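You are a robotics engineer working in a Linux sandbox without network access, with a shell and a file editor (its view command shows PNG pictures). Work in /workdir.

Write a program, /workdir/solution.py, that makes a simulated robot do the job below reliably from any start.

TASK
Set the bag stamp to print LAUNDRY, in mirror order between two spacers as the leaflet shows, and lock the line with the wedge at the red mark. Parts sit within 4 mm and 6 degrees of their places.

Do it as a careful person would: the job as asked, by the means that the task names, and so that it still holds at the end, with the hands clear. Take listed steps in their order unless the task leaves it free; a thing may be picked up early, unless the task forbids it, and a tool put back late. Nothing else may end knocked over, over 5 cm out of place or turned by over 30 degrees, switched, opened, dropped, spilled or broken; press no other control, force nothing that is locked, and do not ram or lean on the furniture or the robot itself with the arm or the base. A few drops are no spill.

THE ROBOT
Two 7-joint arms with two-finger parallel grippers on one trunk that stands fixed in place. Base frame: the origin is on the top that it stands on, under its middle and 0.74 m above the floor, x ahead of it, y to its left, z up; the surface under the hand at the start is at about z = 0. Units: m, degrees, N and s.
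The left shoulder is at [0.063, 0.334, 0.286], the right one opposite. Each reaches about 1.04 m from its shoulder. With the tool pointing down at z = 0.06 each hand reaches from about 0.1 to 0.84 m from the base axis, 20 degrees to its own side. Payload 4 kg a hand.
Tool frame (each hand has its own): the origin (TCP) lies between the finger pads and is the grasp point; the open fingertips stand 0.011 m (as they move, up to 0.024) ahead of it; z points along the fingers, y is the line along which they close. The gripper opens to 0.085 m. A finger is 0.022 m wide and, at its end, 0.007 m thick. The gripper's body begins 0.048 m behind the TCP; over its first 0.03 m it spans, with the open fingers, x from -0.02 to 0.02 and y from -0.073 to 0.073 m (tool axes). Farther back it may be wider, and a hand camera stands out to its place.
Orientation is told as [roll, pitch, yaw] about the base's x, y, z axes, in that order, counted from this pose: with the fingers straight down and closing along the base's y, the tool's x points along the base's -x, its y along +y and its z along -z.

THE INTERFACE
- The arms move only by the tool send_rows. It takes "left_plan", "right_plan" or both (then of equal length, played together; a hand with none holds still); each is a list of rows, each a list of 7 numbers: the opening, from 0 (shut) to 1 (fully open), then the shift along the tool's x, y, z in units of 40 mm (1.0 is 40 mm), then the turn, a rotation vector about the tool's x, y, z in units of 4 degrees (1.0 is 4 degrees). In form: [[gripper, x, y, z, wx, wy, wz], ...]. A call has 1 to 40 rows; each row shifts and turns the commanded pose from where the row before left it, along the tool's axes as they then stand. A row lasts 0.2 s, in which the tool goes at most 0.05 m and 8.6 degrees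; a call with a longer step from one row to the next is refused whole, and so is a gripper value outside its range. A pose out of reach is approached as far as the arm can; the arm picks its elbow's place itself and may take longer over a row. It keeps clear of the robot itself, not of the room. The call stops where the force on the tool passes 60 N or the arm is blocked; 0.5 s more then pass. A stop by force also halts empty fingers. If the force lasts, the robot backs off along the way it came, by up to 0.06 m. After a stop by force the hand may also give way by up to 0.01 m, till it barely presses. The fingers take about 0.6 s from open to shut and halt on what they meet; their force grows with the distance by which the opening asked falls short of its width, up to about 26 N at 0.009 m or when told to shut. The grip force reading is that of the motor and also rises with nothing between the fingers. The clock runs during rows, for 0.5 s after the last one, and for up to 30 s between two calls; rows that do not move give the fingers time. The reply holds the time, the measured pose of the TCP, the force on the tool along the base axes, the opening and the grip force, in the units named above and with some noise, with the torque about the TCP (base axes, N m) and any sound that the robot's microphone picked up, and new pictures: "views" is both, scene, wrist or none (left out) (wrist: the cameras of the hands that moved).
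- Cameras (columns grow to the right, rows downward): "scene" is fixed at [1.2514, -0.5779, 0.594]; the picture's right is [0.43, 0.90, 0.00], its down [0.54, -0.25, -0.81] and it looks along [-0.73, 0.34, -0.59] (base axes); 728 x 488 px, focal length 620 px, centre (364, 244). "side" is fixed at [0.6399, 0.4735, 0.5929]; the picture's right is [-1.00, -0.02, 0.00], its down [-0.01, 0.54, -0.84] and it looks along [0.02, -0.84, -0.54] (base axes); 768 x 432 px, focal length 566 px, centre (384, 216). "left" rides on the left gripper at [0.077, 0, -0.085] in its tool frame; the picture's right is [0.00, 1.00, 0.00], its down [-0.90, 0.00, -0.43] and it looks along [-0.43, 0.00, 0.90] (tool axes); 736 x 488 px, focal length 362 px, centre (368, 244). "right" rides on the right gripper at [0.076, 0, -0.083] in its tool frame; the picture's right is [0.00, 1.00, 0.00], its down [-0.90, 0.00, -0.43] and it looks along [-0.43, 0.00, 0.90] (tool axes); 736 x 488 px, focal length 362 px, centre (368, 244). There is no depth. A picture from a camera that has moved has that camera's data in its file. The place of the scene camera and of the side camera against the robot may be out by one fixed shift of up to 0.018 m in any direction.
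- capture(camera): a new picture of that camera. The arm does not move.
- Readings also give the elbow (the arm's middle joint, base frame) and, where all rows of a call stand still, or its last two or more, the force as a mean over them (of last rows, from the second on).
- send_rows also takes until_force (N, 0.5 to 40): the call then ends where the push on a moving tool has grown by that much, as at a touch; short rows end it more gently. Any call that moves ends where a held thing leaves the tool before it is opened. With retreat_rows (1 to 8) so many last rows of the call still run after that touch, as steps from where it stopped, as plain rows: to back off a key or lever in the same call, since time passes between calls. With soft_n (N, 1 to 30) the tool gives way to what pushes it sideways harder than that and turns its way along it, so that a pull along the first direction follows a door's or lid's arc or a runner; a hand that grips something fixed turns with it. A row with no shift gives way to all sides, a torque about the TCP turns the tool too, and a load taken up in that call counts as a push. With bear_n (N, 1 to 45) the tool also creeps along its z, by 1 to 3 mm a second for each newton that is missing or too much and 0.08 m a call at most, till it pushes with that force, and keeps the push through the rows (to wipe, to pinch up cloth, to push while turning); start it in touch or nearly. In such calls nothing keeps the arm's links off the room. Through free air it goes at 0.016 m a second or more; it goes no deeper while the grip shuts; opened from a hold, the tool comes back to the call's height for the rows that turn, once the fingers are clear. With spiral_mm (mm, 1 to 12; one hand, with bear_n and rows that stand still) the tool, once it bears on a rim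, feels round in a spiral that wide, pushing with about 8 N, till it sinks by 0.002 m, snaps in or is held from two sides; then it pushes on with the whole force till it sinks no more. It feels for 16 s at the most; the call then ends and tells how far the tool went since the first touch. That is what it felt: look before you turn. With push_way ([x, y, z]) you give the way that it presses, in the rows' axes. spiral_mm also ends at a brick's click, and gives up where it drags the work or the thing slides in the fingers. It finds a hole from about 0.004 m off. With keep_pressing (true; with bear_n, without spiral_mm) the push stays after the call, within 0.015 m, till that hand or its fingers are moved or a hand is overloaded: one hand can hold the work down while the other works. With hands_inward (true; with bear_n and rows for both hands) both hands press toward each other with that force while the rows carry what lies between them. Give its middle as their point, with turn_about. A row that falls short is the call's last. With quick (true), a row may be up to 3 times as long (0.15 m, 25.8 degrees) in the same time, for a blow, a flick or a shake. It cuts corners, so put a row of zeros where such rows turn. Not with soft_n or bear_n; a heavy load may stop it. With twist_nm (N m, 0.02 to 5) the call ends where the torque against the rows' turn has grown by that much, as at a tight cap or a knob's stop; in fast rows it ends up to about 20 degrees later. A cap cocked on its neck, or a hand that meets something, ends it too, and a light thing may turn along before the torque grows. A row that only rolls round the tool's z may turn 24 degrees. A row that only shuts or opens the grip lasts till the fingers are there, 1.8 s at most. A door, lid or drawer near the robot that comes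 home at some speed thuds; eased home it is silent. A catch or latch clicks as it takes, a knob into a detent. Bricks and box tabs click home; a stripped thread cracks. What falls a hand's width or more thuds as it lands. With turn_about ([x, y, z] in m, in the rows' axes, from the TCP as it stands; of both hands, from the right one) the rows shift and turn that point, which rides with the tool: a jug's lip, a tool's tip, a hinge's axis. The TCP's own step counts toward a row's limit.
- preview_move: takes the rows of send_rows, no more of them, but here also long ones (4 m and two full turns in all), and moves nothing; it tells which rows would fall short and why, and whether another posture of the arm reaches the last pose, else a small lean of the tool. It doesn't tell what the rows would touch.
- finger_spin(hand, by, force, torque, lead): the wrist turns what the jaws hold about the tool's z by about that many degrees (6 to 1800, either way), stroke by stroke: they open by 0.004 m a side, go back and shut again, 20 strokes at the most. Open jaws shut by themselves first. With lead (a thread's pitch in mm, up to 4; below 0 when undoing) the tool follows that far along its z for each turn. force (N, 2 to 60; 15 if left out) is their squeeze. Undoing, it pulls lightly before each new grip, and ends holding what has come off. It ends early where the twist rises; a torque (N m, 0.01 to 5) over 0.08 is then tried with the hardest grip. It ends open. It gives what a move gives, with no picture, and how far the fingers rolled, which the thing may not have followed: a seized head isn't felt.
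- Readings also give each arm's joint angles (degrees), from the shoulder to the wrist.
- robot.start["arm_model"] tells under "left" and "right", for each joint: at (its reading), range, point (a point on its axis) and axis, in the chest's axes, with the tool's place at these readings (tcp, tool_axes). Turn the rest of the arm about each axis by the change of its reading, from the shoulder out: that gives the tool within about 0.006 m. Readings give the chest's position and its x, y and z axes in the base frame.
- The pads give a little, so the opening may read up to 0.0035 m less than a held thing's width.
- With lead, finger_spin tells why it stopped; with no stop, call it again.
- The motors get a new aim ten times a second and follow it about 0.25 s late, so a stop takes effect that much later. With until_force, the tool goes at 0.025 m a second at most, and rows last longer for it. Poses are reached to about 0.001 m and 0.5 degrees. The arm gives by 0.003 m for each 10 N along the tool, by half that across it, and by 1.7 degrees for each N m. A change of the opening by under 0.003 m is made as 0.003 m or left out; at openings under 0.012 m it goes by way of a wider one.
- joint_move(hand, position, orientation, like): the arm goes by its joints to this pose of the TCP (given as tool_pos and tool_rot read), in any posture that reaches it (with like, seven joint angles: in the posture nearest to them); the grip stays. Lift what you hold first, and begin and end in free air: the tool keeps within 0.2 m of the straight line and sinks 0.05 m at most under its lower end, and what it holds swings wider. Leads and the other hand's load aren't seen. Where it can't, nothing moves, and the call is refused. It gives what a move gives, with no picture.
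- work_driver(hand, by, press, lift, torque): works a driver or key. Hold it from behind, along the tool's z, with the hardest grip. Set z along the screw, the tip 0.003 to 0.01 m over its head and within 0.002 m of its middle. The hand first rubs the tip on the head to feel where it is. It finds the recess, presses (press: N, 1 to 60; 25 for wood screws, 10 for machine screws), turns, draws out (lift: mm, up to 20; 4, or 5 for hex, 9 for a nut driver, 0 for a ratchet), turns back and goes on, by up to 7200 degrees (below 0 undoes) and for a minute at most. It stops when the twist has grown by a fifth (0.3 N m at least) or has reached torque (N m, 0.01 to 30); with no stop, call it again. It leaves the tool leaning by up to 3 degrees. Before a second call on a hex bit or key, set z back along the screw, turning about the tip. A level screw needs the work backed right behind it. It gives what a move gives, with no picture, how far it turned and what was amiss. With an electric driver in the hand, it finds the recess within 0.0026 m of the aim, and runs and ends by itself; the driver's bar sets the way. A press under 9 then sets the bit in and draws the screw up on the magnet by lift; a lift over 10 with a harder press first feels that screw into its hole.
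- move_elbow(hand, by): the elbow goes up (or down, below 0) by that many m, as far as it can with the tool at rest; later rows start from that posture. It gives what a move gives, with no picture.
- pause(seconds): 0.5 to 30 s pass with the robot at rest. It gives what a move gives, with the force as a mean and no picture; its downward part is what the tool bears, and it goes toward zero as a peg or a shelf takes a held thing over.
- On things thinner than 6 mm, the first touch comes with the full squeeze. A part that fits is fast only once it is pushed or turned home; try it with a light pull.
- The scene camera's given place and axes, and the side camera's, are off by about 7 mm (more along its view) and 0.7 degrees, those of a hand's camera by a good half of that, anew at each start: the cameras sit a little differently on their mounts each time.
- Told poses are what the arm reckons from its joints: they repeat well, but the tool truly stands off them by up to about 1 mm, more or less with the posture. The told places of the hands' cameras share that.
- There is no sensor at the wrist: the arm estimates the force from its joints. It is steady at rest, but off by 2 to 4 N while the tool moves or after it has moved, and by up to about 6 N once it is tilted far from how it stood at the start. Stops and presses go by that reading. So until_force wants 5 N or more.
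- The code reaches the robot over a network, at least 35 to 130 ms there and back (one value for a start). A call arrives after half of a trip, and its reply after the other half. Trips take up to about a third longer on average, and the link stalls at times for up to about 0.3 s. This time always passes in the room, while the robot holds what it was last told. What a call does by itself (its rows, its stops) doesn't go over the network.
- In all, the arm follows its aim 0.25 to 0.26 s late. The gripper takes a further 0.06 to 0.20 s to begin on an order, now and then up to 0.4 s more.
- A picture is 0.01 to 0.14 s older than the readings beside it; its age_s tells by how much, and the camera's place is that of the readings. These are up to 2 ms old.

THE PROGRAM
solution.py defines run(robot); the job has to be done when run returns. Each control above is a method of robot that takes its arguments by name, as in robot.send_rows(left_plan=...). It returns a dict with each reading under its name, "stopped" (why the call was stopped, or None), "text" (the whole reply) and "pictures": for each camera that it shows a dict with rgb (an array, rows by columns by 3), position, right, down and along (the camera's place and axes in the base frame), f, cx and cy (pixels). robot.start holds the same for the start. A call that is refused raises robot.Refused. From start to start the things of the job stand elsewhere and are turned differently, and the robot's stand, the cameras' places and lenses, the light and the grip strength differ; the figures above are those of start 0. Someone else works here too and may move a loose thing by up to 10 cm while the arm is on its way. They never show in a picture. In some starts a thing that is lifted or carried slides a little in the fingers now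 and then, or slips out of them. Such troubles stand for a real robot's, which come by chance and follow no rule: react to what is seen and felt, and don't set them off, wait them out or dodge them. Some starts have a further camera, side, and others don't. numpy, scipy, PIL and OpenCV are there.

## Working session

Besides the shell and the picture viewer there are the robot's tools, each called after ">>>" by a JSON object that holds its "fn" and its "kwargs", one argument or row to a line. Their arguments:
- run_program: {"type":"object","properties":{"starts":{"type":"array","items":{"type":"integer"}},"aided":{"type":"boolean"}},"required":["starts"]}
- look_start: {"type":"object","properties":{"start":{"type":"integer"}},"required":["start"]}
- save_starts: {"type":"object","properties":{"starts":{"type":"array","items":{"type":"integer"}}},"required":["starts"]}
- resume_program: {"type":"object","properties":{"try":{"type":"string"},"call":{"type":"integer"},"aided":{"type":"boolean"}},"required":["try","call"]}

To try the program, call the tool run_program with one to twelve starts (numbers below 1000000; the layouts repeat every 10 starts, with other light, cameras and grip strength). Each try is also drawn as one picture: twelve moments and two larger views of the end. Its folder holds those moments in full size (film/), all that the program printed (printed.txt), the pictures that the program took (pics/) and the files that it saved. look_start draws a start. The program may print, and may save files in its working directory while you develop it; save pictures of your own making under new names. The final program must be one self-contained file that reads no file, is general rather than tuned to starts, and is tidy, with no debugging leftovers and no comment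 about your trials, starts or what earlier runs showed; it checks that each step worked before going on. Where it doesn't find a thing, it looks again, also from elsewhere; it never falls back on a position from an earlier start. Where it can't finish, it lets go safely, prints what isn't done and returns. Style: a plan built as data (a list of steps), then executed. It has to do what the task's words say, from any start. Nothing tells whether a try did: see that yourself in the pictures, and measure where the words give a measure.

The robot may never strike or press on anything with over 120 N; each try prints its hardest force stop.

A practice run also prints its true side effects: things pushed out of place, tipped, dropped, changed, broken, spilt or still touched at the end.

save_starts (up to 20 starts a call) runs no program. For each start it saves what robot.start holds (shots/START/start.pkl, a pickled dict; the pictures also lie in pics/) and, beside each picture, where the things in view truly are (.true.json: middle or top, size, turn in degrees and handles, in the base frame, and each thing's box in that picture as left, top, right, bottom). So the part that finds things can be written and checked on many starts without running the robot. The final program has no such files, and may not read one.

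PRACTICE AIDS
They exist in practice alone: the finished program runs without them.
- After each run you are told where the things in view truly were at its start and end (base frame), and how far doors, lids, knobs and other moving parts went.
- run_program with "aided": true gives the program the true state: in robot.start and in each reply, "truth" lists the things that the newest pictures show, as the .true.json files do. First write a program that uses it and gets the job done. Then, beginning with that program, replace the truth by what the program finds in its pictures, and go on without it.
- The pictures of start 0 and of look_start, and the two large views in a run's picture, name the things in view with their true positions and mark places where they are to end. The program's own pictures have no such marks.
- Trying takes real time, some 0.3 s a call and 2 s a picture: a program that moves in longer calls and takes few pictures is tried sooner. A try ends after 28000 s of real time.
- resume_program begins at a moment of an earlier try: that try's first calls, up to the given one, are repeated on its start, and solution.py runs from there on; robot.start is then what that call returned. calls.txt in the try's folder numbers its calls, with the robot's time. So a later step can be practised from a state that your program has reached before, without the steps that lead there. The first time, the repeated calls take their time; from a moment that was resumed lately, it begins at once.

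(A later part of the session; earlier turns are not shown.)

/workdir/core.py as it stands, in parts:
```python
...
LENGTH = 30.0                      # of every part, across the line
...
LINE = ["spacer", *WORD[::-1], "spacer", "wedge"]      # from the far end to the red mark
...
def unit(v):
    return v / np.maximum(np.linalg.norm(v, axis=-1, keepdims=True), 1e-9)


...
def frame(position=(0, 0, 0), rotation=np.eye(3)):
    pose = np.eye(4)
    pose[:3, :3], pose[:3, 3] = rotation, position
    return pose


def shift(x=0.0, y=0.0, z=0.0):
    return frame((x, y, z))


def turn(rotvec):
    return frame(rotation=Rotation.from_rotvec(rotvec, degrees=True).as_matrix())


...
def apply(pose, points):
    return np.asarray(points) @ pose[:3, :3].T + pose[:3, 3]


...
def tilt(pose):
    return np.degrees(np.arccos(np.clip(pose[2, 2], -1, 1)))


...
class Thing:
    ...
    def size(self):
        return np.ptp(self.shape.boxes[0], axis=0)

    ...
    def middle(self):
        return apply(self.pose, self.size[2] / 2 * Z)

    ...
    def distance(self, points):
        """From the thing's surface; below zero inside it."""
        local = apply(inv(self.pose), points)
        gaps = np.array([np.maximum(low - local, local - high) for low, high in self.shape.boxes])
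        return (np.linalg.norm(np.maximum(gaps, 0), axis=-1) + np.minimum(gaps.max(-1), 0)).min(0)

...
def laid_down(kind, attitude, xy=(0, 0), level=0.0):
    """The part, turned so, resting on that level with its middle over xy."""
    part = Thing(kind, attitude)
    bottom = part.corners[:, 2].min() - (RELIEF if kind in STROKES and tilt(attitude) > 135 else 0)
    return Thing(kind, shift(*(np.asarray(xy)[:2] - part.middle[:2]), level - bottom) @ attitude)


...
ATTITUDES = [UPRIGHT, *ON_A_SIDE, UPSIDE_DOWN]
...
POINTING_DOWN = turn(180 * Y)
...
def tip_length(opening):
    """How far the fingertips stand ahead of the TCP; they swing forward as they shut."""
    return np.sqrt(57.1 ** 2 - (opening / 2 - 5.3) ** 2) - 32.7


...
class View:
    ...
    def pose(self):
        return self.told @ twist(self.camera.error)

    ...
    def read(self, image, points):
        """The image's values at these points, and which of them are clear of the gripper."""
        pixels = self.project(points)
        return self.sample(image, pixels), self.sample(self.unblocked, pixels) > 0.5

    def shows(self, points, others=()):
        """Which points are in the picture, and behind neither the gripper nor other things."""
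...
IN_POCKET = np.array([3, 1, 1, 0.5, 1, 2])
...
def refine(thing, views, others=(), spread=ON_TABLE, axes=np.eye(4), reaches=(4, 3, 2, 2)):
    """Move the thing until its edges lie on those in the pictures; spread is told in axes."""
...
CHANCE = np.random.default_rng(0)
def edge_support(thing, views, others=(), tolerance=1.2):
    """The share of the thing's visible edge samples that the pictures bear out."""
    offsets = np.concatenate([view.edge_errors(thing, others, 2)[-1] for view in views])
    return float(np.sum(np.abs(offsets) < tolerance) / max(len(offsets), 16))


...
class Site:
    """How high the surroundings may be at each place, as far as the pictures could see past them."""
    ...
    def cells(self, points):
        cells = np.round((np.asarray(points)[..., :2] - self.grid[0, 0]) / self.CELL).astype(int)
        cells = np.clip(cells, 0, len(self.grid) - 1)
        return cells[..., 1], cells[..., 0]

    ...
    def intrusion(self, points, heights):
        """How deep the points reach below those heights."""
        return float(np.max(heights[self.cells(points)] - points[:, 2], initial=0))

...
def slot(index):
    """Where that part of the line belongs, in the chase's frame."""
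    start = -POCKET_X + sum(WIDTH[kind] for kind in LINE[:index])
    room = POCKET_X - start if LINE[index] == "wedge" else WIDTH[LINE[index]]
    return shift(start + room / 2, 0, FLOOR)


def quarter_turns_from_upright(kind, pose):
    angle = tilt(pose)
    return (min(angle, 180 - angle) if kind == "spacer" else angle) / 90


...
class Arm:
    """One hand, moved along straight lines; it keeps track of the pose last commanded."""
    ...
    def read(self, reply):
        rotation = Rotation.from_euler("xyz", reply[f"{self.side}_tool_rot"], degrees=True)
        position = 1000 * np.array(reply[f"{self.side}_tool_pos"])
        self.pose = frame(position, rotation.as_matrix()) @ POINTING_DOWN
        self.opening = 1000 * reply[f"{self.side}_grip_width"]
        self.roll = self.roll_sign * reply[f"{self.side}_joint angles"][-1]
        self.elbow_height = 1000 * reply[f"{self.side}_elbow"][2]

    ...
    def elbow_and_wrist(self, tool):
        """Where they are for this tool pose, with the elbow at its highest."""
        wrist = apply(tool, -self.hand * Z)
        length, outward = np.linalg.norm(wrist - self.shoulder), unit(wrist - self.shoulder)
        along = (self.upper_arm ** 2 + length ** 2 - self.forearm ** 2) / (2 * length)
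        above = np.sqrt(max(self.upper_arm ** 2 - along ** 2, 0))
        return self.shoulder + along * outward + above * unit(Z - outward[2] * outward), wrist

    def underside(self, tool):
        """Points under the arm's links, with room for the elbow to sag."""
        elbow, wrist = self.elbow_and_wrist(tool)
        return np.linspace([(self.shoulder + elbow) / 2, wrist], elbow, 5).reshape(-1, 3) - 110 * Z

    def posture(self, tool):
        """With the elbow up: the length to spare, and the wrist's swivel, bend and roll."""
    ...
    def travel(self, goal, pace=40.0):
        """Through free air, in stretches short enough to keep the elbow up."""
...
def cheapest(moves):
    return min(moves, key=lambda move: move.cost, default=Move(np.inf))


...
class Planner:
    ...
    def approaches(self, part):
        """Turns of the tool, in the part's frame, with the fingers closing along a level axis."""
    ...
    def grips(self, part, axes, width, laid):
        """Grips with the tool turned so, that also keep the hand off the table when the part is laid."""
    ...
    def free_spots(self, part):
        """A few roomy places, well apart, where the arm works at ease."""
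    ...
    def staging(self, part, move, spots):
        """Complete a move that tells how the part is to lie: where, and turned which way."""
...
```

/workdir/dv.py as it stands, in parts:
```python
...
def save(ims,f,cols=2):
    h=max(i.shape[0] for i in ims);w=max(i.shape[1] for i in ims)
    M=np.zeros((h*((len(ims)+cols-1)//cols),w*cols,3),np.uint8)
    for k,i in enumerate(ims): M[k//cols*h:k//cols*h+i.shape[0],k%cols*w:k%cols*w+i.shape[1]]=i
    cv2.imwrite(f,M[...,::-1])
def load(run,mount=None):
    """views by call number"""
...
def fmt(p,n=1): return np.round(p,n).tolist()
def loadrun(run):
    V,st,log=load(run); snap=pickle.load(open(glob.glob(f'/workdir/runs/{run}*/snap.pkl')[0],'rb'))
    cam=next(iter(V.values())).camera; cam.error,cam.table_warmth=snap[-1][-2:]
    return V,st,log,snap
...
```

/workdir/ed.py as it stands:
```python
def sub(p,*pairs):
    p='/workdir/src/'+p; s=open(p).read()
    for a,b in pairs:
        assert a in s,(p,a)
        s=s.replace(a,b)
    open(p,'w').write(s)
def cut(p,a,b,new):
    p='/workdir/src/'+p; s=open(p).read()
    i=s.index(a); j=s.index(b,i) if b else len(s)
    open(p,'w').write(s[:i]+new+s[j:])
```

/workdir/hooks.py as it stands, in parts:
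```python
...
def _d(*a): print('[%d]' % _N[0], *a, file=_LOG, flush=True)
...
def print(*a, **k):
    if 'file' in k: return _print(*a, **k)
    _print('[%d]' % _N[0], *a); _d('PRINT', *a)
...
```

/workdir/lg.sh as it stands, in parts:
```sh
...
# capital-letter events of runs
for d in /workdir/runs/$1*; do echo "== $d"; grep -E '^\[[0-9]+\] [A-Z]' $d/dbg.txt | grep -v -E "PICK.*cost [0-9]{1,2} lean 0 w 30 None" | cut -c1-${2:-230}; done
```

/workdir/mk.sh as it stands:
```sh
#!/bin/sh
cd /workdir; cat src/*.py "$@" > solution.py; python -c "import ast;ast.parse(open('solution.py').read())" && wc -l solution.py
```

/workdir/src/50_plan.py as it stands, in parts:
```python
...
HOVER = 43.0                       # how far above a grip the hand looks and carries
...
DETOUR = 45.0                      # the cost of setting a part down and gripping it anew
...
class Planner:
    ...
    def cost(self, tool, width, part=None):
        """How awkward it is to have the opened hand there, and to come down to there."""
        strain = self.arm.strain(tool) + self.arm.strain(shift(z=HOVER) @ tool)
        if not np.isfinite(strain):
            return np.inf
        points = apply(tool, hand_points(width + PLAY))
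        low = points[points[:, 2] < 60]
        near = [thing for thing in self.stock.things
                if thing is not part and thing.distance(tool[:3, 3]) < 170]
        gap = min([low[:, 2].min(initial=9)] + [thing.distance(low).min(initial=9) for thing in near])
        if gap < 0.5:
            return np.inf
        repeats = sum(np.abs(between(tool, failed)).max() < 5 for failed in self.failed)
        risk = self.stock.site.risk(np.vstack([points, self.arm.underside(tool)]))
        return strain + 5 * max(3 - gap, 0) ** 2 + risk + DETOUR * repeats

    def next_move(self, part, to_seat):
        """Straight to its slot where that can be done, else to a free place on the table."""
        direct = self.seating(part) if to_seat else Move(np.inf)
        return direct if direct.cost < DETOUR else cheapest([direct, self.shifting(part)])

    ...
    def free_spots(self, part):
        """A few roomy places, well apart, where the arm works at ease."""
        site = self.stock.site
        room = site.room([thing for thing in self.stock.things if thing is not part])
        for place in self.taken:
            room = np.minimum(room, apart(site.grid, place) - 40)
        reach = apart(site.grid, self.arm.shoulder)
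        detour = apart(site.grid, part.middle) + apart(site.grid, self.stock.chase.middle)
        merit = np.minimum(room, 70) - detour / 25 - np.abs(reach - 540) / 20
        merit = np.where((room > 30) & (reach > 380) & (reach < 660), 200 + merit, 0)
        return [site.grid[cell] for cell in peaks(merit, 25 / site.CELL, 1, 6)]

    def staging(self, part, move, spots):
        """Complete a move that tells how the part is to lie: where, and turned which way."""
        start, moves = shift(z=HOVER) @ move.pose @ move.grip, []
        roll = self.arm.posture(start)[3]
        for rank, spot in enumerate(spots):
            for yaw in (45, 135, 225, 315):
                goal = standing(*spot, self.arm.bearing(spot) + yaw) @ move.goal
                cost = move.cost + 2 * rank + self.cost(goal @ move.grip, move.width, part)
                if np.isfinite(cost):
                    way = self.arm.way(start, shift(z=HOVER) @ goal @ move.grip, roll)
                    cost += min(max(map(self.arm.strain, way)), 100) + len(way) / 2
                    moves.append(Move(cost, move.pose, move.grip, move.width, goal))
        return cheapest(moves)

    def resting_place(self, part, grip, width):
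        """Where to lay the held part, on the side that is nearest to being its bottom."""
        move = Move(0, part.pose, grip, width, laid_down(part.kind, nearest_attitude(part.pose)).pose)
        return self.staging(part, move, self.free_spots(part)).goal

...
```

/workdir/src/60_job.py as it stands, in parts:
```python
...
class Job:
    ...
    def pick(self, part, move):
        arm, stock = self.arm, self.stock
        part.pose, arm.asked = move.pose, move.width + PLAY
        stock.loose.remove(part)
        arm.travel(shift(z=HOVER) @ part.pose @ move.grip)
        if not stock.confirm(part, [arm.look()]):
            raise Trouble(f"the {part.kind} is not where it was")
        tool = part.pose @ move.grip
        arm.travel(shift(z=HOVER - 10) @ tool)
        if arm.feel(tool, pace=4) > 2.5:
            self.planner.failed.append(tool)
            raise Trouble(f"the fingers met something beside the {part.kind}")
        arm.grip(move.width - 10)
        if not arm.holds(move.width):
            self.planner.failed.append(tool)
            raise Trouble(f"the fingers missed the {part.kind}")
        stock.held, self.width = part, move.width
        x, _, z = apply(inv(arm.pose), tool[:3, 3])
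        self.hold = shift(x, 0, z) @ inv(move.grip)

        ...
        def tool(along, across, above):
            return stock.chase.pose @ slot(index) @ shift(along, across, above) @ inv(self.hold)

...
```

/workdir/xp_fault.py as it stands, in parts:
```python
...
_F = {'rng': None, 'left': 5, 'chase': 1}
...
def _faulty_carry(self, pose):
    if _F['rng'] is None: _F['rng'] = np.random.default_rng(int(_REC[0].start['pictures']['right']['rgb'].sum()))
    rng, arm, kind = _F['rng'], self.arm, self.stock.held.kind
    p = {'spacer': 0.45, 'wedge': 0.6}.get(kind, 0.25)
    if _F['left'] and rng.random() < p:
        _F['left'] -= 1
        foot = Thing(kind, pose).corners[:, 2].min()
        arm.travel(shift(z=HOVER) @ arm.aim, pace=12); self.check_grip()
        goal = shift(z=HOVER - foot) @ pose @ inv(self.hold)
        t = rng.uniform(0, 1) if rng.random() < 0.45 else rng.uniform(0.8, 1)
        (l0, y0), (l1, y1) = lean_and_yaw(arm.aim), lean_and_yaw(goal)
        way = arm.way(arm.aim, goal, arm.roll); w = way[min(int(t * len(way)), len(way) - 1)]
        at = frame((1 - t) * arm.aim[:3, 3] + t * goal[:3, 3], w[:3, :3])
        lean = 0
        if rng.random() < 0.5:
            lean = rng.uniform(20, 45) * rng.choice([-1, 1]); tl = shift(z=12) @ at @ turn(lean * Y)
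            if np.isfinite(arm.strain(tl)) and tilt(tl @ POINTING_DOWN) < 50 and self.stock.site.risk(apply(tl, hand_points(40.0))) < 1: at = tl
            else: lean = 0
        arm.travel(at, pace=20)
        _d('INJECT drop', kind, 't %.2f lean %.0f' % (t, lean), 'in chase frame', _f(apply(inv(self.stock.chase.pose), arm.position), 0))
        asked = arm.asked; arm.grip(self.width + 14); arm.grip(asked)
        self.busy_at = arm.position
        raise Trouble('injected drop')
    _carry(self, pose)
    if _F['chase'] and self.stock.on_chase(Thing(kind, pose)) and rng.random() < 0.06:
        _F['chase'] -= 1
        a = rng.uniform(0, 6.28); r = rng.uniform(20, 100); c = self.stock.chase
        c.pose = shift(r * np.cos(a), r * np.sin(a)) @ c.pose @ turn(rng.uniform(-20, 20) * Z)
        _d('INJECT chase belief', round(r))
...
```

View /workdir/v/a.png

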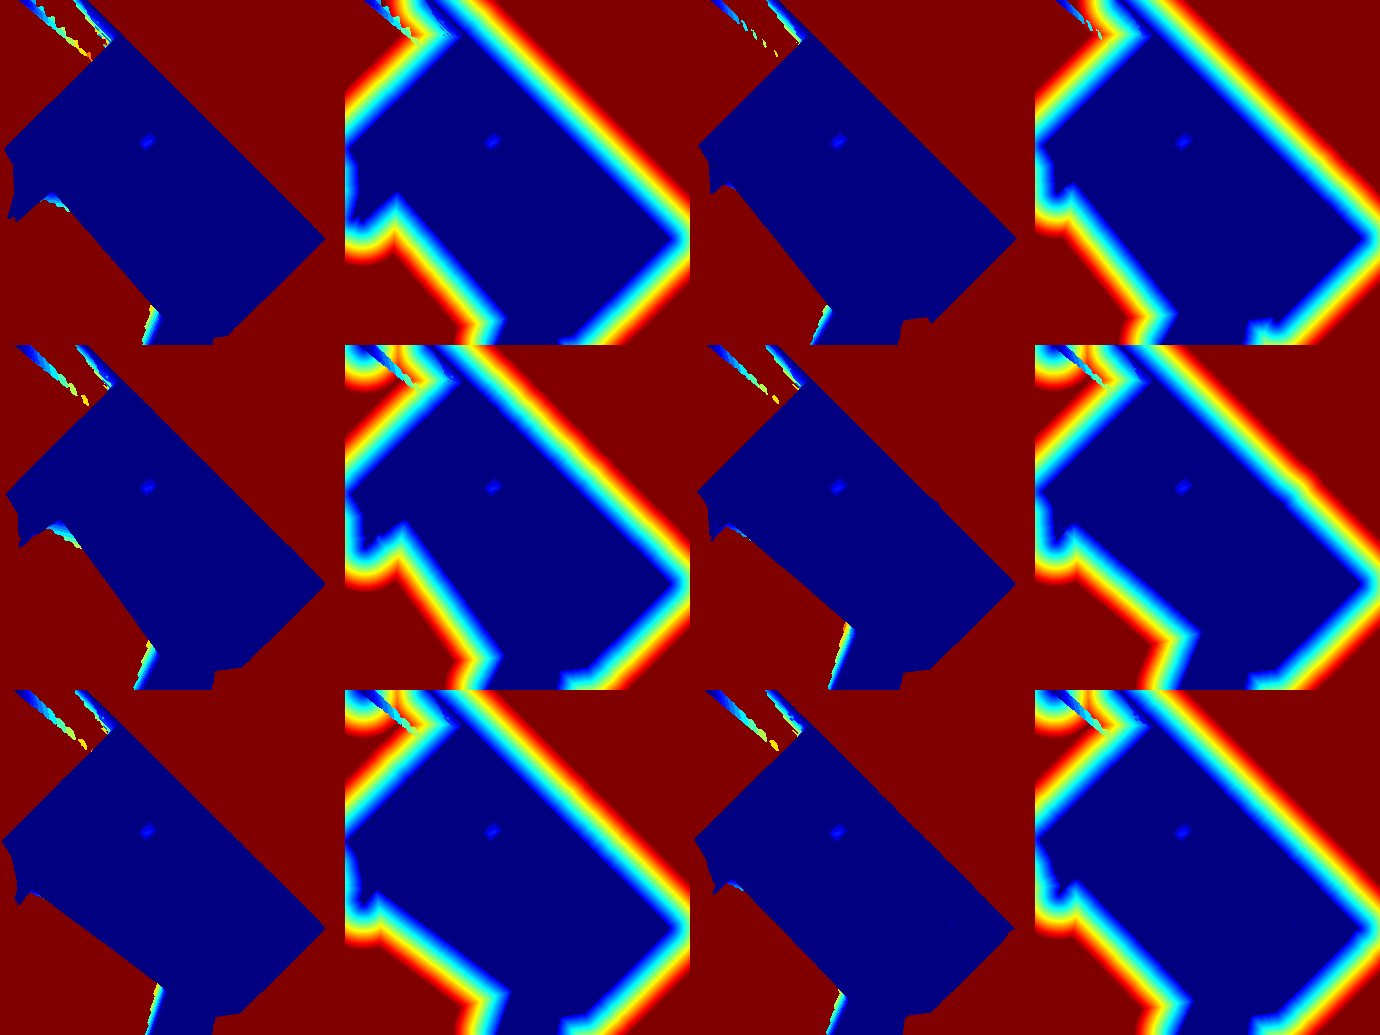

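View /workdir/start0/pics/000_scene.png

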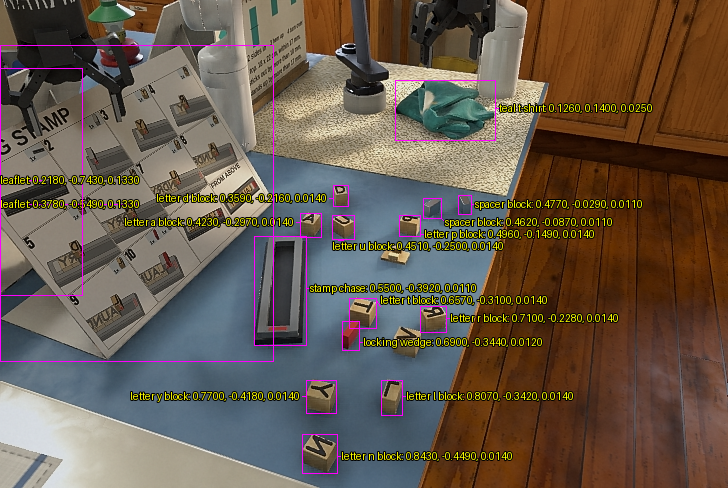

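```bash
cd /workdir; cp -r src src_v4; cat > e1.py <<'E'
from ed import *
sub('src/50_plan.py',
("""        risk = self.stock.site.risk(np.vstack([points, self.arm.underside(tool)]))
""","""        site = self.stock.site
        risk = site.risk(points) + 10 * site.intrusion(self.arm.underside(tool), site.likely)
"""),
("""                cost = move.cost + 2 * rank + self.cost(goal @ move.grip, move.width, part)
                if np.isfinite(cost):
""","""                cost = move.cost + 2 * rank + self.cost(goal @ move.grip, move.width, part)
                if np.isfinite(cost):
                    cost += min(self.prospect(part, goal), 3 * DETOUR)
"""),
("""    def resting_place(""","""    def prospect(self, part, goal):
        \"\"\"If the part is to lie on its side: the cost of then gripping it aslant to set it up.\"\"\"
        if abs(tilt(goal) - 90) > 1:
            return 0.0
        slant, across = unit(-Z - goal[:3, 2]), np.cross(Z, goal[:3, 2])
        place = [*Thing(part.kind, goal).middle[:2], 30]
        tools = [frame(place, np.c_[np.cross(way, slant), way, slant]) for way in (across, -across)]
        return min(self.cost(tool, LENGTH, part) for tool in tools)

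    def resting_place("""))
sub('src/60_job.py',
("""        arm.travel(shift(z=HOVER - 10) @ tool)
""","""        between_pads = unit(Z - tool[2, 1] * tool[:3, 1])
        arm.travel(shift(*(HOVER - 10) * between_pads) @ tool)
"""))
E
python e1.py; cat > t_r.py <<'E'
from dv import *
import time,sys
S=pickle.load(open('stocks.pkl','rb')); rng=np.random.default_rng(int(sys.argv[1]))
keys=list(S); worst=0
for kind,idx in (('spacer',0),('Y',1),('R',2),('L',7),('spacer',8),('wedge',9)):
    out=[];t0=time.time()
    for a,att in enumerate(ATTITUDES[1:]):
        for rep in range(int(sys.argv[2])):
            key=keys[rng.integers(len(keys))]
            arm,stock=pickle.loads(pickle.dumps(S[key]))
            for k in LINE[:idx+1]:
                p=next(p for p in stock.loose if p.kind==k); stock.loose.remove(p)
            stock.set_count=idx
            for tr in range(200):
                C=stock.chase.pose
                t=rng.uniform(); xy=t*p.middle+(1-t)*apply(C@slot(idx),np.zeros(3)); q=laid_down(kind,turn(rng.uniform(0,360)*Z)@att,xy+rng.normal(size=3)*30)
                pts=apply(q.pose,(np.array(list(itertools.product(np.linspace(-.5,.5,5),repeat=3)))+Z/2)*q.size)
                if min(t.distance(pts).min() for t in stock.things)>-0.05 and stock.site.heights[stock.site.cells(pts)].max()==0: break
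            else: continue
            stock.loose.append(q); P=Planner(arm,stock); seq=[]
            for n in range(6):
                mv=P.next_move(q,True)
                if not np.isfinite(mv.cost): seq.append('X'); break
                if mv.goal is None: seq.append('S'); break
                I=max(stock.site.intrusion(arm.underside(T@mv.grip),stock.site.likely) for T in (mv.pose,mv.goal))
                seq.append('%.0f%s%s'%(mv.cost,'^' if quarter_turns_from_upright(kind,mv.goal)<quarter_turns_from_upright(kind,q.pose)-.1 else '=', '!%.0f'%I if I>0 else ''))
                q.pose=mv.goal
            out.append(' '.join(seq))
    print(kind,idx,' | '.join(out),'t%.0f'%(time.time()-t0),flush=True)
E
(timeout 550 python t_r.py 1 2 > o1.txt &  timeout 550 python t_r.py 2 2 > o2.txt; wait); cat o1.txt o2.txt
```

```text
spacer 0 85^ S | 233= 103^ S | 78^ S | 88^ S | 232= 112^!50 S | 236= 126^!160 S | 102^ S | 232= 96^ S | S | S t18
Y 1 233= 119^!121 S | 232= 102^ S | 115^ S | 113^!148 S | 132^ S | 92^ S | 250= 231= 231= 231= 231= 231= | 231= 231= 231= 231= 231= 231= | 262^ 231= 231= 231= 231= 231= | 253^ 232= 83^ S t57
R 2 233= 85^ S | 101^ S | 107^!3 S | 235= 99^!41 S | 235= 231= 231= 231= 231= 231= | 231= 88^ S | 234= 231= 231= 231= 231= 231= | 90^ S | 256^ 231= 231= 231= 231= 231= | 412= 258^ 97^ S t50
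L 7 232= 232= 232= 232= 232= 232= | 74^ S | 232= 113^ S | 93^ S | 231= 88^ S | 80^ S | 231= 133^ S | 91^ S | 270^ 99^!14 S | 253^ 232= 232= 232= 232= 232= t44
spacer 8 82^ S | 114^ S | 80^ S | 83^ S | 93^ S | 166^ S | 214^ S | 91^ S | S | S t13
wedge 9 77^ S | 232= 89^ S | 79^ S | 89^ S | 109^ S | 122^ S | 134^ S | 110^ S | 286^!159 232= 232= 232= 232= 232= | 411= 266^ 232= 232= 232= 232= t35
spacer 0 232= 80^ S | 150^ S | 87^ S | 94^ S | 232= 232= 232= 232= 232= 232= | 232= 113^!54 S | 233= 125^!160 S | 232= 123^ S | 52= S | S t35
Y 1 232= 90^ S | 179^!155 S | 117^ S | 232= 171^ S | 136^!159 S | 231= 115^!160 S | 231= 96^!44 S | 75^ S | 271^!4 232= 232= 232= 232= 232= | 273^!21 231= 231= 231= 231= 231= t44
R 2 88^ S | 233= 95^ S | 233= 80^ S | 74^ S | 86^ S | 84^ S | 232= 104^ S | 139^ S | 412= 271^ 231= 97^ S | 261^ 232= 232= 232= 232= 232= t45
L 7 233= 86^ S | 232= 105^ S | 232= 232= 232= 232= 232= 232= | 90^ S | 231= 231= 231= 231= 231= 231= | 89^ S | 231= 102^ S | 231= 135^ S | 252^ 232= 232= 232= 232= 232= | 270^ 130^ S t53
spacer 8 96^ S | 94^ S | 113^!81 S | 97^ S | 233= 97^ S | 232= 96^ S | 106^ S | 233= 102^ S | S | S t14
wedge 9 92^ S | 89^ S | 232= 121^!117 S | 232= 232= 232= 232= 232= 232= | 235= 119^ S | 235= 144^!7 S | 235= 108^ S | 235= 103^ S | 297^!90 232= 232= 232= 232= 232= | 278^ 232= 232= 232= 232= 232= t53Traceback (most recent call last):
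  File "/workdir/e1.py", line 2, in <module>
    sub('src/50_plan.py',
    ~~~^^^^^^^^^^^^^^^^^^
    ("""        risk = self.stock.site.risk(np.vstack([points, self.arm.underside(tool)]))
    ^^^^^^^^^^^^^^^^^^^^^^^^^^^^^^^^^^^^^^^^^^^^^^^^^^^^^^^^^^^^^^^^^^^^^^^^^^^^^^^^^^^^^^
    ...<17 lines>...
    
    
        def resting_place("""))
        ^^^^^^^^^^^^^^^^^^^^^^^
  File "/workdir/ed.py", line 2, in sub
    p='/workdir/src/'+p; s=open(p).read()
                           ~~~~^^^
FileNotFoundError: [Errno 2] No such file or directory: '/workdir/src/src/50_plan.py'
```

```bash
cd /workdir; sed -i "s#sub('src/#sub('#" e1.py; python e1.py && (timeout 570 python t_r.py 1 2 > o1.txt &  timeout 570 python t_r.py 2 2 > o2.txt; wait); cat o1.txt o2.txt
```

```text
spacer 0 85^ S | 240= 103^ S | 78^ S | 88^ S | 236= 94^ S | 244= 100^ S | 102^ S | 235= 96^ S | S | S t27
Y 1 237= 78^ S | 237= 82^ S | 115^ S | 233= 109^ S | 132^ S | 92^ S | 252= 83^ S | 234= 83^ S | 295^ 113^ S | 269^ 82^ S t46
R 2 238= 77^ S | 101^ S | 124^ S | 241= 76^ S | 239= 104^ S | 237= 81^ S | 236= 87^ S | 90^ S | 284^ 115^ S | 412= 272^ 97^ S t36
L 7 236= 76^ S | 74^ S | 237= 84^ S | 93^ S | 235= 88^ S | 80^ S | 237= 99^ S | 91^ S | 287^ 113^ S | 288^ 87^ S t38
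spacer 8 82^ S | 114^ S | 80^ S | 83^ S | 93^ S | 166^ S | 214^ S | 91^ S | S | S t10
wedge 9 77^ S | 240= 89^ S | 79^ S | 89^ S | 109^ S | 122^ S | 134^ S | 110^ S | 411= 411= 411= 411= 411= 411= | 411= 283^ 91^ S t33
spacer 0 238= 85^ S | 150^ S | 87^ S | 94^ S | 235= 235= 235= 235= 235= 235= | 237= 94^ S | 236= 101^ S | 238= 123^ S | 52= S | S t36
Y 1 237= 90^ S | 184^ S | 117^ S | 232= 171^ S | 241= 88^ S | 234= 94^ S | 235= 82^ S | 75^ S | 298^ 231= 231= 231= 231= 231= | 411= 401^ 234= 79^ S t55
R 2 88^ S | 240= 78^ S | 234= 80^ S | 74^ S | 86^ S | 84^ S | 240= 83^ S | 139^ S | 412= 406^ 235= 97^ S | 284^ 74^ S t35
L 7 238= 77^ S | 238= 88^ S | 237= 87^ S | 90^ S | 234= 90^ S | 89^ S | 235= 102^ S | 238= 82^ S | 289^ 113^ S | 405^ 130^ S t40
spacer 8 96^ S | 94^ S | 114^ S | 97^ S | 235= 93^ S | 238= 90^ S | 106^ S | 233= 102^ S | S | S t16
wedge 9 92^ S | 89^ S | 234= 76^ S | 237= 84^ S | 238= 103^ S | 241= 100^ S | 241= 101^ S | 235= 103^ S | 325^ 94^ S | 298^ 79^ S t29
```

```bash
cd /workdir; python - <<'E'
import re
s=open('t_r.py').read()
s=s.replace("            out.append(' '.join(seq))","            out.append(' '.join(seq))\n            if seq[-1]!='S': pickle.dump((arm,stock,q,key),open('loop_%s_%s_%d_%d.pkl'%(sys.argv[1],kind,a,rep),'wb'))")
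open('t_r.py','w').write(s)
E
(timeout 570 python t_r.py 1 2 > o1.txt &  timeout 570 python t_r.py 2 2 > o2.txt; wait); ls loop_*
cat > t_t.py <<'E'
from dv import *
import sys
for f in sorted(glob.glob('loop_*.pkl')):
    arm,stock,q,key=pickle.load(open(f,'rb')); P=Planner(arm,stock); print(f,key,fmt(q.middle),round(tilt(q.pose)),'prospect',P.prospect(q,q.pose), 'spots',fmt(P.free_spots(q),0))
    for axes,width in P.approaches(q):
        for att in ATTITUDES:
            then=att@axes
            if abs(then[2,1])<.05 and tilt(then@POINTING_DOWN)<56 and quarter_turns_from_upright(q.kind,att)<quarter_turns_from_upright(q.kind,q.pose)-.1:
                laid=laid_down(q.kind,att).pose; mv=cheapest(P.grips(q,axes,width,laid)); tool=q.pose@shift(z=q.size[2]/2)@axes@shift(z=-tip_length(width))
                st=P.staging(q,mv,P.free_spots(q)).cost if np.isfinite(mv.cost) else np.inf
                print('   w',width,'lean %.0f'%tilt(tool@POINTING_DOWN),fmt(arm.posture(tool),0),'cam z %.1f'%tool[2,0],'grip %.0f staged %.0f'%(mv.cost,st),'under %.0f'%stock.site.intrusion(arm.underside(tool),stock.site.likely))
E
python t_t.py
```

```text
loop_1_wedge_4_0.pkl
loop_2_Y_4_0.pkl
loop_2_spacer_2_0.pkl
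loop_1_wedge_4_0.pkl 3 [592.4, -412.6, 12.0] 180 prospect 0.0 spots [[592.0, -413.0], [640.0, -223.0], [512.0, -63.0], [572.0, -118.0], [410.0, -138.0], [487.0, -208.0]]
   w 10.0 lean 50 [-9.0, -30.0, 127.0, 40.0] cam z -0.8 grip inf staged inf under 0
   w 10.0 lean 40 [28.0, -21.0, 104.0, 32.0] cam z -0.6 grip 48 staged 257 under 0
   w 10.0 lean 40 [319.0, 90.0, 36.0, 150.0] cam z 0.6 grip 314 staged 465 under 40
   w 10.0 lean 50 [330.0, 98.0, 47.0, 165.0] cam z 0.8 grip inf staged inf under 158
   w 10.0 lean 50 [330.0, 98.0, 47.0, -15.0] cam z -0.8 grip 1604 staged 1749 under 158
   w 10.0 lean 40 [319.0, 90.0, 36.0, -30.0] cam z -0.6 grip 305 staged 564 under 40
   w 10.0 lean 40 [28.0, -21.0, 104.0, -148.0] cam z 0.6 grip 56 staged 207 under 0
   w 10.0 lean 50 [-9.0, -30.0, 127.0, -140.0] cam z 0.8 grip inf staged inf under 0
   w 30.0 lean 50 [-8.0, 30.0, 127.0, -40.0] cam z -0.8 grip inf staged inf under 102
   w 30.0 lean 40 [29.0, 21.0, 104.0, -31.0] cam z -0.6 grip inf staged inf under 4
   w 30.0 lean 40 [319.0, -90.0, 36.0, -150.0] cam z 0.6 grip inf staged inf under 0
   w 30.0 lean 50 [330.0, -99.0, 47.0, -165.0] cam z 0.8 grip inf staged inf under 0
   w 30.0 lean 50 [330.0, -99.0, 47.0, 15.0] cam z -0.8 grip inf staged inf under 0
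   w 30.0 lean 40 [319.0, -90.0, 36.0, 30.0] cam z -0.6 grip inf staged inf under 0
   w 30.0 lean 40 [29.0, 21.0, 104.0, 149.0] cam z 0.6 grip inf staged inf under 4
   w 30.0 lean 50 [-8.0, 30.0, 127.0, 140.0] cam z 0.8 grip inf staged inf under 102
loop_2_Y_4_0.pkl 3 [409.9, -137.6, 12.5] 90 prospect 0.0 spots [[410.0, -138.0], [562.0, -105.0], [582.0, -468.0], [487.0, -390.0], [617.0, -243.0], [615.0, -185.0]]
   w 30.0 lean 40 [164.0, -19.0, 79.0, -160.0] cam z 0.6 grip inf staged inf under 0
   w 30.0 lean 50 [125.0, -21.0, 91.0, -161.0] cam z 0.8 grip inf staged inf under 0
   w 30.0 lean 50 [125.0, -21.0, 91.0, 19.0] cam z -0.8 grip inf staged inf under 0
   w 30.0 lean 40 [164.0, -19.0, 79.0, 20.0] cam z -0.6 grip 24 staged inf under 0
loop_2_spacer_2_0.pkl 3 [562.4, -105.1, 7.0] 90 prospect 3.1976400314546076 spots [[562.0, -105.0], [582.0, -468.0], [617.0, -243.0], [487.0, -390.0], [615.0, -185.0], [437.0, -178.0]]
   w 30.0 lean 50 [-20.0, 30.0, 127.0, -40.0] cam z -0.8 grip inf staged inf under 4
   w 30.0 lean 40 [17.0, 21.0, 108.0, -33.0] cam z -0.6 grip inf staged inf under 0
   w 30.0 lean 40 [308.0, -89.0, 36.0, -148.0] cam z 0.6 grip inf staged inf under 0
   w 30.0 lean 50 [319.0, -98.0, 47.0, -164.0] cam z 0.8 grip inf staged inf under 27
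   w 30.0 lean 50 [319.0, -98.0, 47.0, 16.0] cam z -0.8 grip inf staged inf under 27
   w 30.0 lean 40 [308.0, -89.0, 36.0, 32.0] cam z -0.6 grip inf staged inf under 0
   w 30.0 lean 40 [17.0, 21.0, 108.0, 147.0] cam z 0.6 grip inf staged inf under 0
   w 30.0 lean 50 [-20.0, 30.0, 127.0, 140.0] cam z 0.8 grip inf staged inf under 4
```

```bash
cd /workdir; rm loop_*; cat > e1.py <<'E'
from ed import *
sub('50_plan.py',
("""        for rank, spot in enumerate(spots):
            for yaw in (45, 135, 225, 315):
""","""        tumbled = tilt(move.pose) > 10
        yaws = np.arange(0, 360, 30) + CHANCE.uniform(0, 30) if tumbled else (45, 135, 225, 315)
        for rank, spot in enumerate(spots):
            for yaw in yaws:
"""))
E
python e1.py && (timeout 570 python t_r.py 1 2 > o1.txt &  timeout 570 python t_r.py 2 2 > o2.txt; wait); cat o1.txt o2.txt
```

```text
spacer 0 82^ S | 95^ S | 75^ S | 82^ S | 234= 88^ S | 238= 89^ S | 89^ S | 232= 86^ S | S | S t29
Y 1 235= 75^ S | 233= 75^ S | 87^ S | 213^!12 S | 114^ S | 79^ S | 250= 73^ S | 233= 73^ S | 255^ 73^ S | 254^ 74^ S t40
R 2 234= 74^ 51= S | 91^ S | 89^ S | 237= 75^ S | 235= 77^ S | 231= 78^ S | 235= 76^ S | 82^ S | 253^ 80^ S | 412= 259^ 81^ S t38
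L 7 234= 72^ S | 73^ S | 232= 73^ S | 80^ S | 231= 77^ S | 78^ S | 231= 81^ S | 82^ S | 260^ 73^ S | 250^ 72^ S t39
spacer 8 76^ S | 94^ S | 77^ S | 77^ S | 91^ S | 146^ S | 191^ S | 87^ S | S | S t19
wedge 9 74^ S | 232= 76^ S | 78^ S | 77^ S | 96^ S | 99^ S | 114^ S | 112^ S | 297^ 73^ S | 411= 311^ 98^ S t25
spacer 0 233= 74^ S | 96^ S | 83^ S | 91^ S | 232= 122^ S | 234= 85^ S | 235= 86^ S | 232= 90^ S | 52= S | S t32
Y 1 232= 73^ S | 137^ S | 75^ S | 87^ S | 87^ S | 233= 75^ S | 232= 75^ S | 73^ S | 259^ 84^ S | 259^ 74^ S t31
R 2 85^ S | 233= 77^ 51= S | 233= 73^ S | 73^ S | 79^ S | 78^ S | 232= 77^ S | 120^ S | 412= 258^ 76^ S | 257^ 74^ 51= S t27
L 7 233= 74^ S | 233= 73^ S | 233= 72^ S | 76^ S | 232= 77^ S | 81^ S | 232= 82^ S | 233= 84^ S | 254^ 72^ S | 260^ 80^ S t41
spacer 8 78^ S | 74^ S | 94^ S | 78^ S | 234= 84^ S | 234= 90^ S | 101^ S | 233= 86^ S | S | S t21
wedge 9 87^ S | 79^ S | 234= 75^ S | 233= 72^ S | 235= 96^ S | 239= 98^ S | 235= 98^ S | 235= 96^ S | 288^ 72^ S | 257^ 72^ S t38
```

```bash
cd /workdir; cat > t_u.py <<'E'
from dv import *
import types
for run,calls in (('015_start127',range(399,409)),('015_start111',list(range(217,226))+list(range(240,252)))):
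    V,st,log,snap=loadrun(run)
    views=[V[n] for n in sorted(V)[:6]]
    arm=Arm(types.SimpleNamespace(start=st),'right')
    site=Site(views,[Thing(k,p) for k,p in snap[1][4]]+[Thing('chase',snap[1][5])],arm.shoulder+550*X+50*Y,430.)
    for n in calls:
        name,kw,r=log[n-1]
        if 't' not in r: continue
        arm.read(r); e,w=arm.elbow_and_wrist(arm.pose)
        u=arm.underside(arm.pose)
        print(n,name,fmt(arm.position,0),'lean %.0f'%tilt(arm.pose@POINTING_DOWN),'wrist',fmt(w,0),'elbow',fmt(e,0),fmt(1000*np.array(r['right_elbow']),0),'intr %.0f'%site.intrusion(u,site.likely),[l for l in r['text'].split('\n') if 'leant' in l])
E
python t_u.py
```

```text
400 send_rows [570.0, -475.0, 73.0] lean 50 wrist [366.0, -593.0, 274.0] elbow [293.0, -531.0, 573.0] [239.0, -593.0, 561.0] intr 111 []
401 send_rows [570.0, -475.0, 72.0] lean 50 wrist [366.0, -594.0, 272.0] elbow [294.0, -532.0, 572.0] [239.0, -594.0, 560.0] intr 113 []
403 send_rows [570.0, -476.0, 62.0] lean 50 wrist [364.0, -594.0, 261.0] elbow [299.0, -537.0, 563.0] [242.0, -602.0, 550.0] intr 124 ['the right forearm leant on something, up to 7 N']
404 send_rows [571.0, -476.0, 29.0] lean 50 wrist [365.0, -594.0, 228.0] elbow [316.0, -552.0, 536.0] [257.0, -617.0, 522.0] intr 157 ['the right wrist leant on something, up to 9 N']
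405 send_rows [570.0, -476.0, 29.0] lean 50 wrist [364.0, -593.0, 228.0] elbow [316.0, -551.0, 536.0] [257.0, -617.0, 523.0] intr 157 []
406 send_rows [570.0, -476.0, 72.0] lean 50 wrist [364.0, -594.0, 271.0] elbow [293.0, -533.0, 571.0] [239.0, -594.0, 560.0] intr 114 []
407 send_rows [615.0, -354.0, 73.0] lean 44 wrist [453.0, -495.0, 295.0] elbow [335.0, -446.0, 583.0] [298.0, -534.0, 566.0] intr 0 []
408 send_rows [659.0, -232.0, 73.0] lean 40 wrist [544.0, -395.0, 309.0] elbow [369.0, -372.0, 569.0] [355.0, -481.0, 545.0] intr 0 []
218 send_rows [482.0, -438.0, 94.0] lean 28 wrist [342.0, -486.0, 366.0] elbow [235.0, -426.0, 656.0] [187.0, -523.0, 637.0] intr 0 []
219 send_rows [503.0, -534.0, 73.0] lean 40 wrist [321.0, -613.0, 310.0] elbow [246.0, -532.0, 605.0] [101.0, -673.0, 527.0] intr 75 []
220 move_elbow [503.0, -533.0, 73.0] lean 40 wrist [321.0, -611.0, 310.0] elbow [246.0, -531.0, 605.0] [185.0, -589.0, 593.0] intr 75 ['the right forearm leant on something, up to 26 N']
221 send_rows [504.0, -533.0, 74.0] lean 40 wrist [321.0, -612.0, 311.0] elbow [246.0, -531.0, 605.0] [184.0, -590.0, 593.0] intr 74 ['the right forearm leant on something, up to 11 N']
223 send_rows [503.0, -534.0, 74.0] lean 40 wrist [319.0, -613.0, 310.0] elbow [245.0, -532.0, 605.0] [183.0, -591.0, 593.0] intr 75 ['the right forearm leant on something, up to 11 N']
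224 send_rows [502.0, -533.0, 83.0] lean 40 wrist [319.0, -613.0, 320.0] elbow [240.0, -526.0, 612.0] [182.0, -581.0, 601.0] intr 65 ['the right forearm leant on something, up to 10 N']
225 send_rows [499.0, -487.0, 130.0] lean 0 wrist [500.0, -486.0, 439.0] elbow [273.0, -405.0, 641.0] [273.0, -405.0, 641.0] intr 0 []
241 send_rows [510.0, -443.0, 96.0] lean 27 wrist [375.0, -484.0, 372.0] elbow [246.0, -421.0, 652.0] [210.0, -502.0, 639.0] intr 0 []
242 send_rows [564.0, -567.0, 72.0] lean 40 wrist [379.0, -642.0, 308.0] elbow [271.0, -537.0, 585.0] [130.0, -689.0, 495.0] intr 77 []
243 move_elbow [563.0, -567.0, 72.0] lean 40 wrist [378.0, -641.0, 308.0] elbow [271.0, -537.0, 585.0] [217.0, -594.0, 574.0] intr 77 ['the right forearm leant on something, up to 5 N']
244 send_rows [563.0, -567.0, 72.0] lean 40 wrist [378.0, -642.0, 308.0] elbow [271.0, -537.0, 585.0] [217.0, -594.0, 574.0] intr 77 []
246 send_rows [563.0, -567.0, 61.0] lean 40 wrist [379.0, -645.0, 297.0] elbow [276.0, -544.0, 577.0] [219.0, -603.0, 564.0] intr 88 ['the right forearm leant on something, up to 6 N']
247 send_rows [562.0, -567.0, 28.0] lean 40 wrist [378.0, -646.0, 264.0] elbow [290.0, -559.0, 553.0] [222.0, -627.0, 536.0] intr 121 ['the right forearm leant on something, up to 15 N']
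248 send_rows [562.0, -567.0, 28.0] lean 40 wrist [378.0, -643.0, 265.0] elbow [291.0, -557.0, 554.0] [220.0, -628.0, 536.0] intr 120 ['the right forearm leant on something, up to 6 N']
249 send_rows [562.0, -567.0, 70.0] lean 40 wrist [377.0, -643.0, 307.0] elbow [271.0, -538.0, 584.0] [217.0, -594.0, 573.0] intr 78 []
250 send_rows [507.0, -499.0, 70.0] lean 29 wrist [481.0, -648.0, 340.0] elbow [308.0, -518.0, 569.0] [330.0, -490.0, 566.0] intr 0 []
251 send_rows [452.0, -431.0, 70.0] lean 50 wrist [577.0, -633.0, 268.0] elbow [380.0, -518.0, 484.0] [414.0, -459.0, 473.0] intr 0 []
```

```bash
cd /workdir; cat > t_v.py <<'E'
from dv import *
import re
for d in sorted(glob.glob('runs/01[0125]*')):
    run=d.split('/')[1]
    try: V,st,log,snap=loadrun(run)
    except Exception as e: continue
    lines=open(d+'/dbg.txt').read().split('\n')
    out={0:[], 8:[], 'e':[]}; es=[]
    for l in lines:
        m=re.match(r'\[(\d+)\] (seated|SEATED) (\d+) of (\d+)',l)
        if not m: continue
        n,c=int(m[1]),int(m[4])
        if n not in V: continue
        v=V[n]; sn=[s for s in snap if s[0]<=n and s[5] is not None][-1]; ch=Thing('chase',sn[5]); refine(ch,[v],[Thing(LINE[i],ch.pose@slot(i)) for i in range(c)])
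        line=[Thing(LINE[i],ch.pose@slot(i)) for i in range(10)]
        for i in (0,8):
            mdl=line[i]; others=[ch]+[line[j] for j in range(c) if j!=i]
            if not v.shows(mdl.coloured_spots,others).all(): continue
            val=int(np.median(v.read(v.image,mdl.coloured_spots)[0]))
            if i<c: out[i].append(val)
            else:
                out['e'].append(val)
                if c>=7:
                    best=0
                    for s0 in (0,2):
                        p=refine(Thing('spacer',mdl.pose@shift(s0)),[v],others,IN_POCKET,mdl.pose); best=max(best,edge_support(p,[v],others))
                    es.append(round(best,2))
    print(run,'first',(min(out[0]),max(out[0])) if out[0] else '','last',out[8],'empty',(min(out['e']),max(out['e'])) if out['e'] else '',es)
E
python t_v.py
```

```text
010_start102 first (105, 150) last [168, 160] empty (19, 67) [0.51]
010_start103 first (153, 160) last [160, 159] empty (31, 35) [0.76]
010_start104 first (139, 145) last [152, 154, 151] empty (43, 64) [0.42]
010_start106 first (145, 191) last [141, 141] empty (33, 65) [0.43, 0.62]
010_start107 first (171, 175) last [164, 161] empty (26, 60) [0.78, 0.62]
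010_start110 first (139, 141) last [129, 127, 124, 207] empty (38, 55) [0.43, 0.6]
011_start111 first (136, 174) last [] empty (40, 60) []
011_start112 first (150, 153) last [] empty (32, 64) []
011_start113 first (177, 207) last [] empty (38, 64) []
011_start114 first (124, 146) last [] empty (30, 65) []
012_start120 first  last [] empty  []
012_start121 first (136, 172) last [] empty (36, 57) []
012_start122 first  last [] empty  []
012_start123 first (164, 167) last [] empty (34, 36) []
012_start124 first  last [] empty  []
012_start125 first (152, 210) last [] empty (27, 87) []
012_start126 first (156, 180) last [] empty (38, 61) []
015_start111 first (138, 214) last [] empty (22, 60) [0.4, 0.22, 0.41]
015_start112 first (147, 153) last [153, 151] empty (28, 64) [0.48]
015_start114 first (127, 157) last [] empty (28, 137) []
015_start127 first (56, 233) last [154, 153] empty (23, 102) [0.59, 0.54]
```

```bash
cd /workdir; grep -n -E "^\[53[0-9]\]|^\[54[0-9]\]" runs/015_start127/dbg.txt | cut -c1-250; cat > t_w.py <<'E'
from dv import *
V,st,log,snap=loadrun('015_start127')
ns=[n for n in V if 505<n<545]; print(ns)
save([V[n].rgb for n in ns if n in (535,538,539,540,541)][:4],'v/a.png')
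E
python t_w.py
```

```text
230:[530] feel [-0.5, 0.1, -1.9, 0.0, 0.1, -0.0] [-0.5, 0.1, -0.4]
231:[535] confirm chase True [-0.4, 0.1, 0.0, 0.0, -0.0, -0.0] 0.92 
232:[535] SEATED 8 of 9 spacer [0.2, -0.5, 0.3, -0.1] 0.95 1.00
233:[539] seated 9 of 9 spacer [0.2, -0.4, 0.1, -0.0] 1.00 1.00; Y [0.5, -0.4, 0.1, -0.1] 1.00 0.98; R [0.3, -0.2, 0.1, -0.1] 0.99 0.97; D [0.1, -0.2, -0.0, 0.0] 1.00 0.96; N [0.1, -0.2, 0.2, -0.5] 0.96 0.97; U [0.0, -0.3, -0.1, -0.1] 1.00 0.98; A [0
234:[539] PICK wedge [420.0, -56.0, 12.0] tilt 0 cost 1 lean 0 w 30 None [279.0, -0.0, 35.0, -93.0]
235:[543] confirm wedge True [0.2, -0.2, -0.0, 0.0, -0.0, 0.8] 1.0 TRUE-est [-0.3, -0.2, 0.0] tilt 0/0
236:[545] feel [0.5, 0.3, 0.8, 0.0, -0.1, 0.2] [-0.1, 0.8, -2.1]
237:[546] joints [45.0, 41.0, 10.0, 105.0, -12.0, 35.0, -82.0] w 30.1
[512, 517, 524, 527, 535, 539, 543]
```

View /workdir/v/a.png

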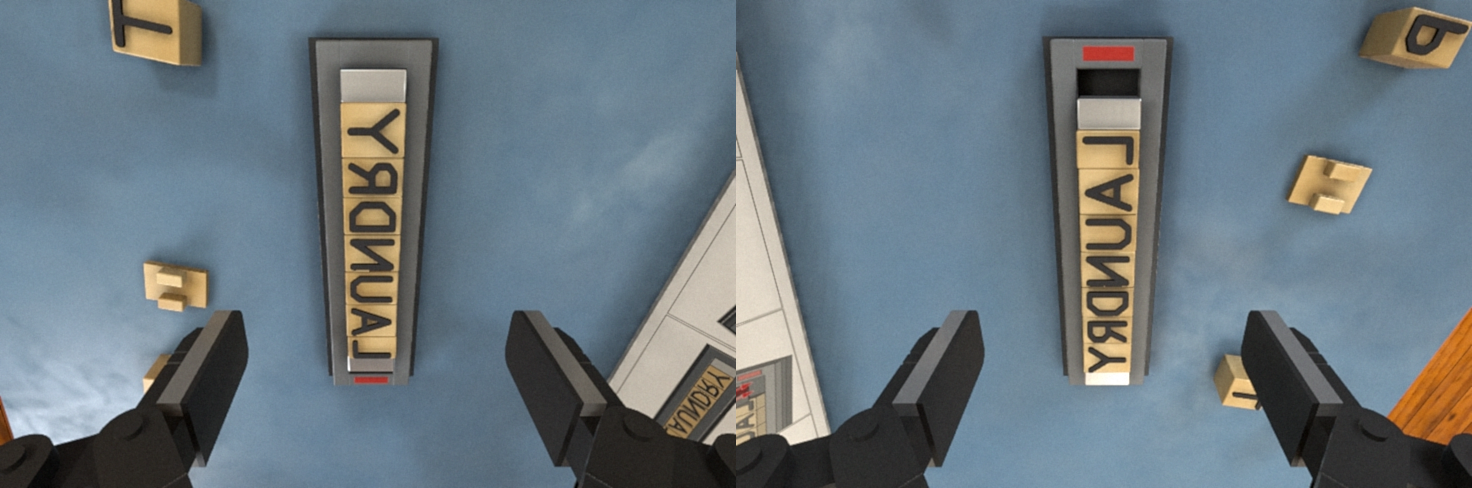

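```bash
cd /workdir; python - <<'E'
s=open('xp_fault.py').read()
s=s.replace("""    p = {'spacer': 0.45, 'wedge': 0.6}.get(kind, 0.25)
    if _F['left'] and rng.random() < p:
        _F['left'] -= 1
""","""    if 'which' not in _F: _F['which'] = list(rng.choice(10, 4, p=np.array([2, 1, 1, 1, 1, 1, 1, 2, 4, 5]) / 19)); _d('INJECT plan', _F['which'])
    if self.stock.set_count in _F['which']:
        _F['which'].remove(self.stock.set_count)
""")
open('xp_fault.py','w').write(s)
E
./mk.sh hooks.py xp_fault.py
```

```text
1857 solution.py
```

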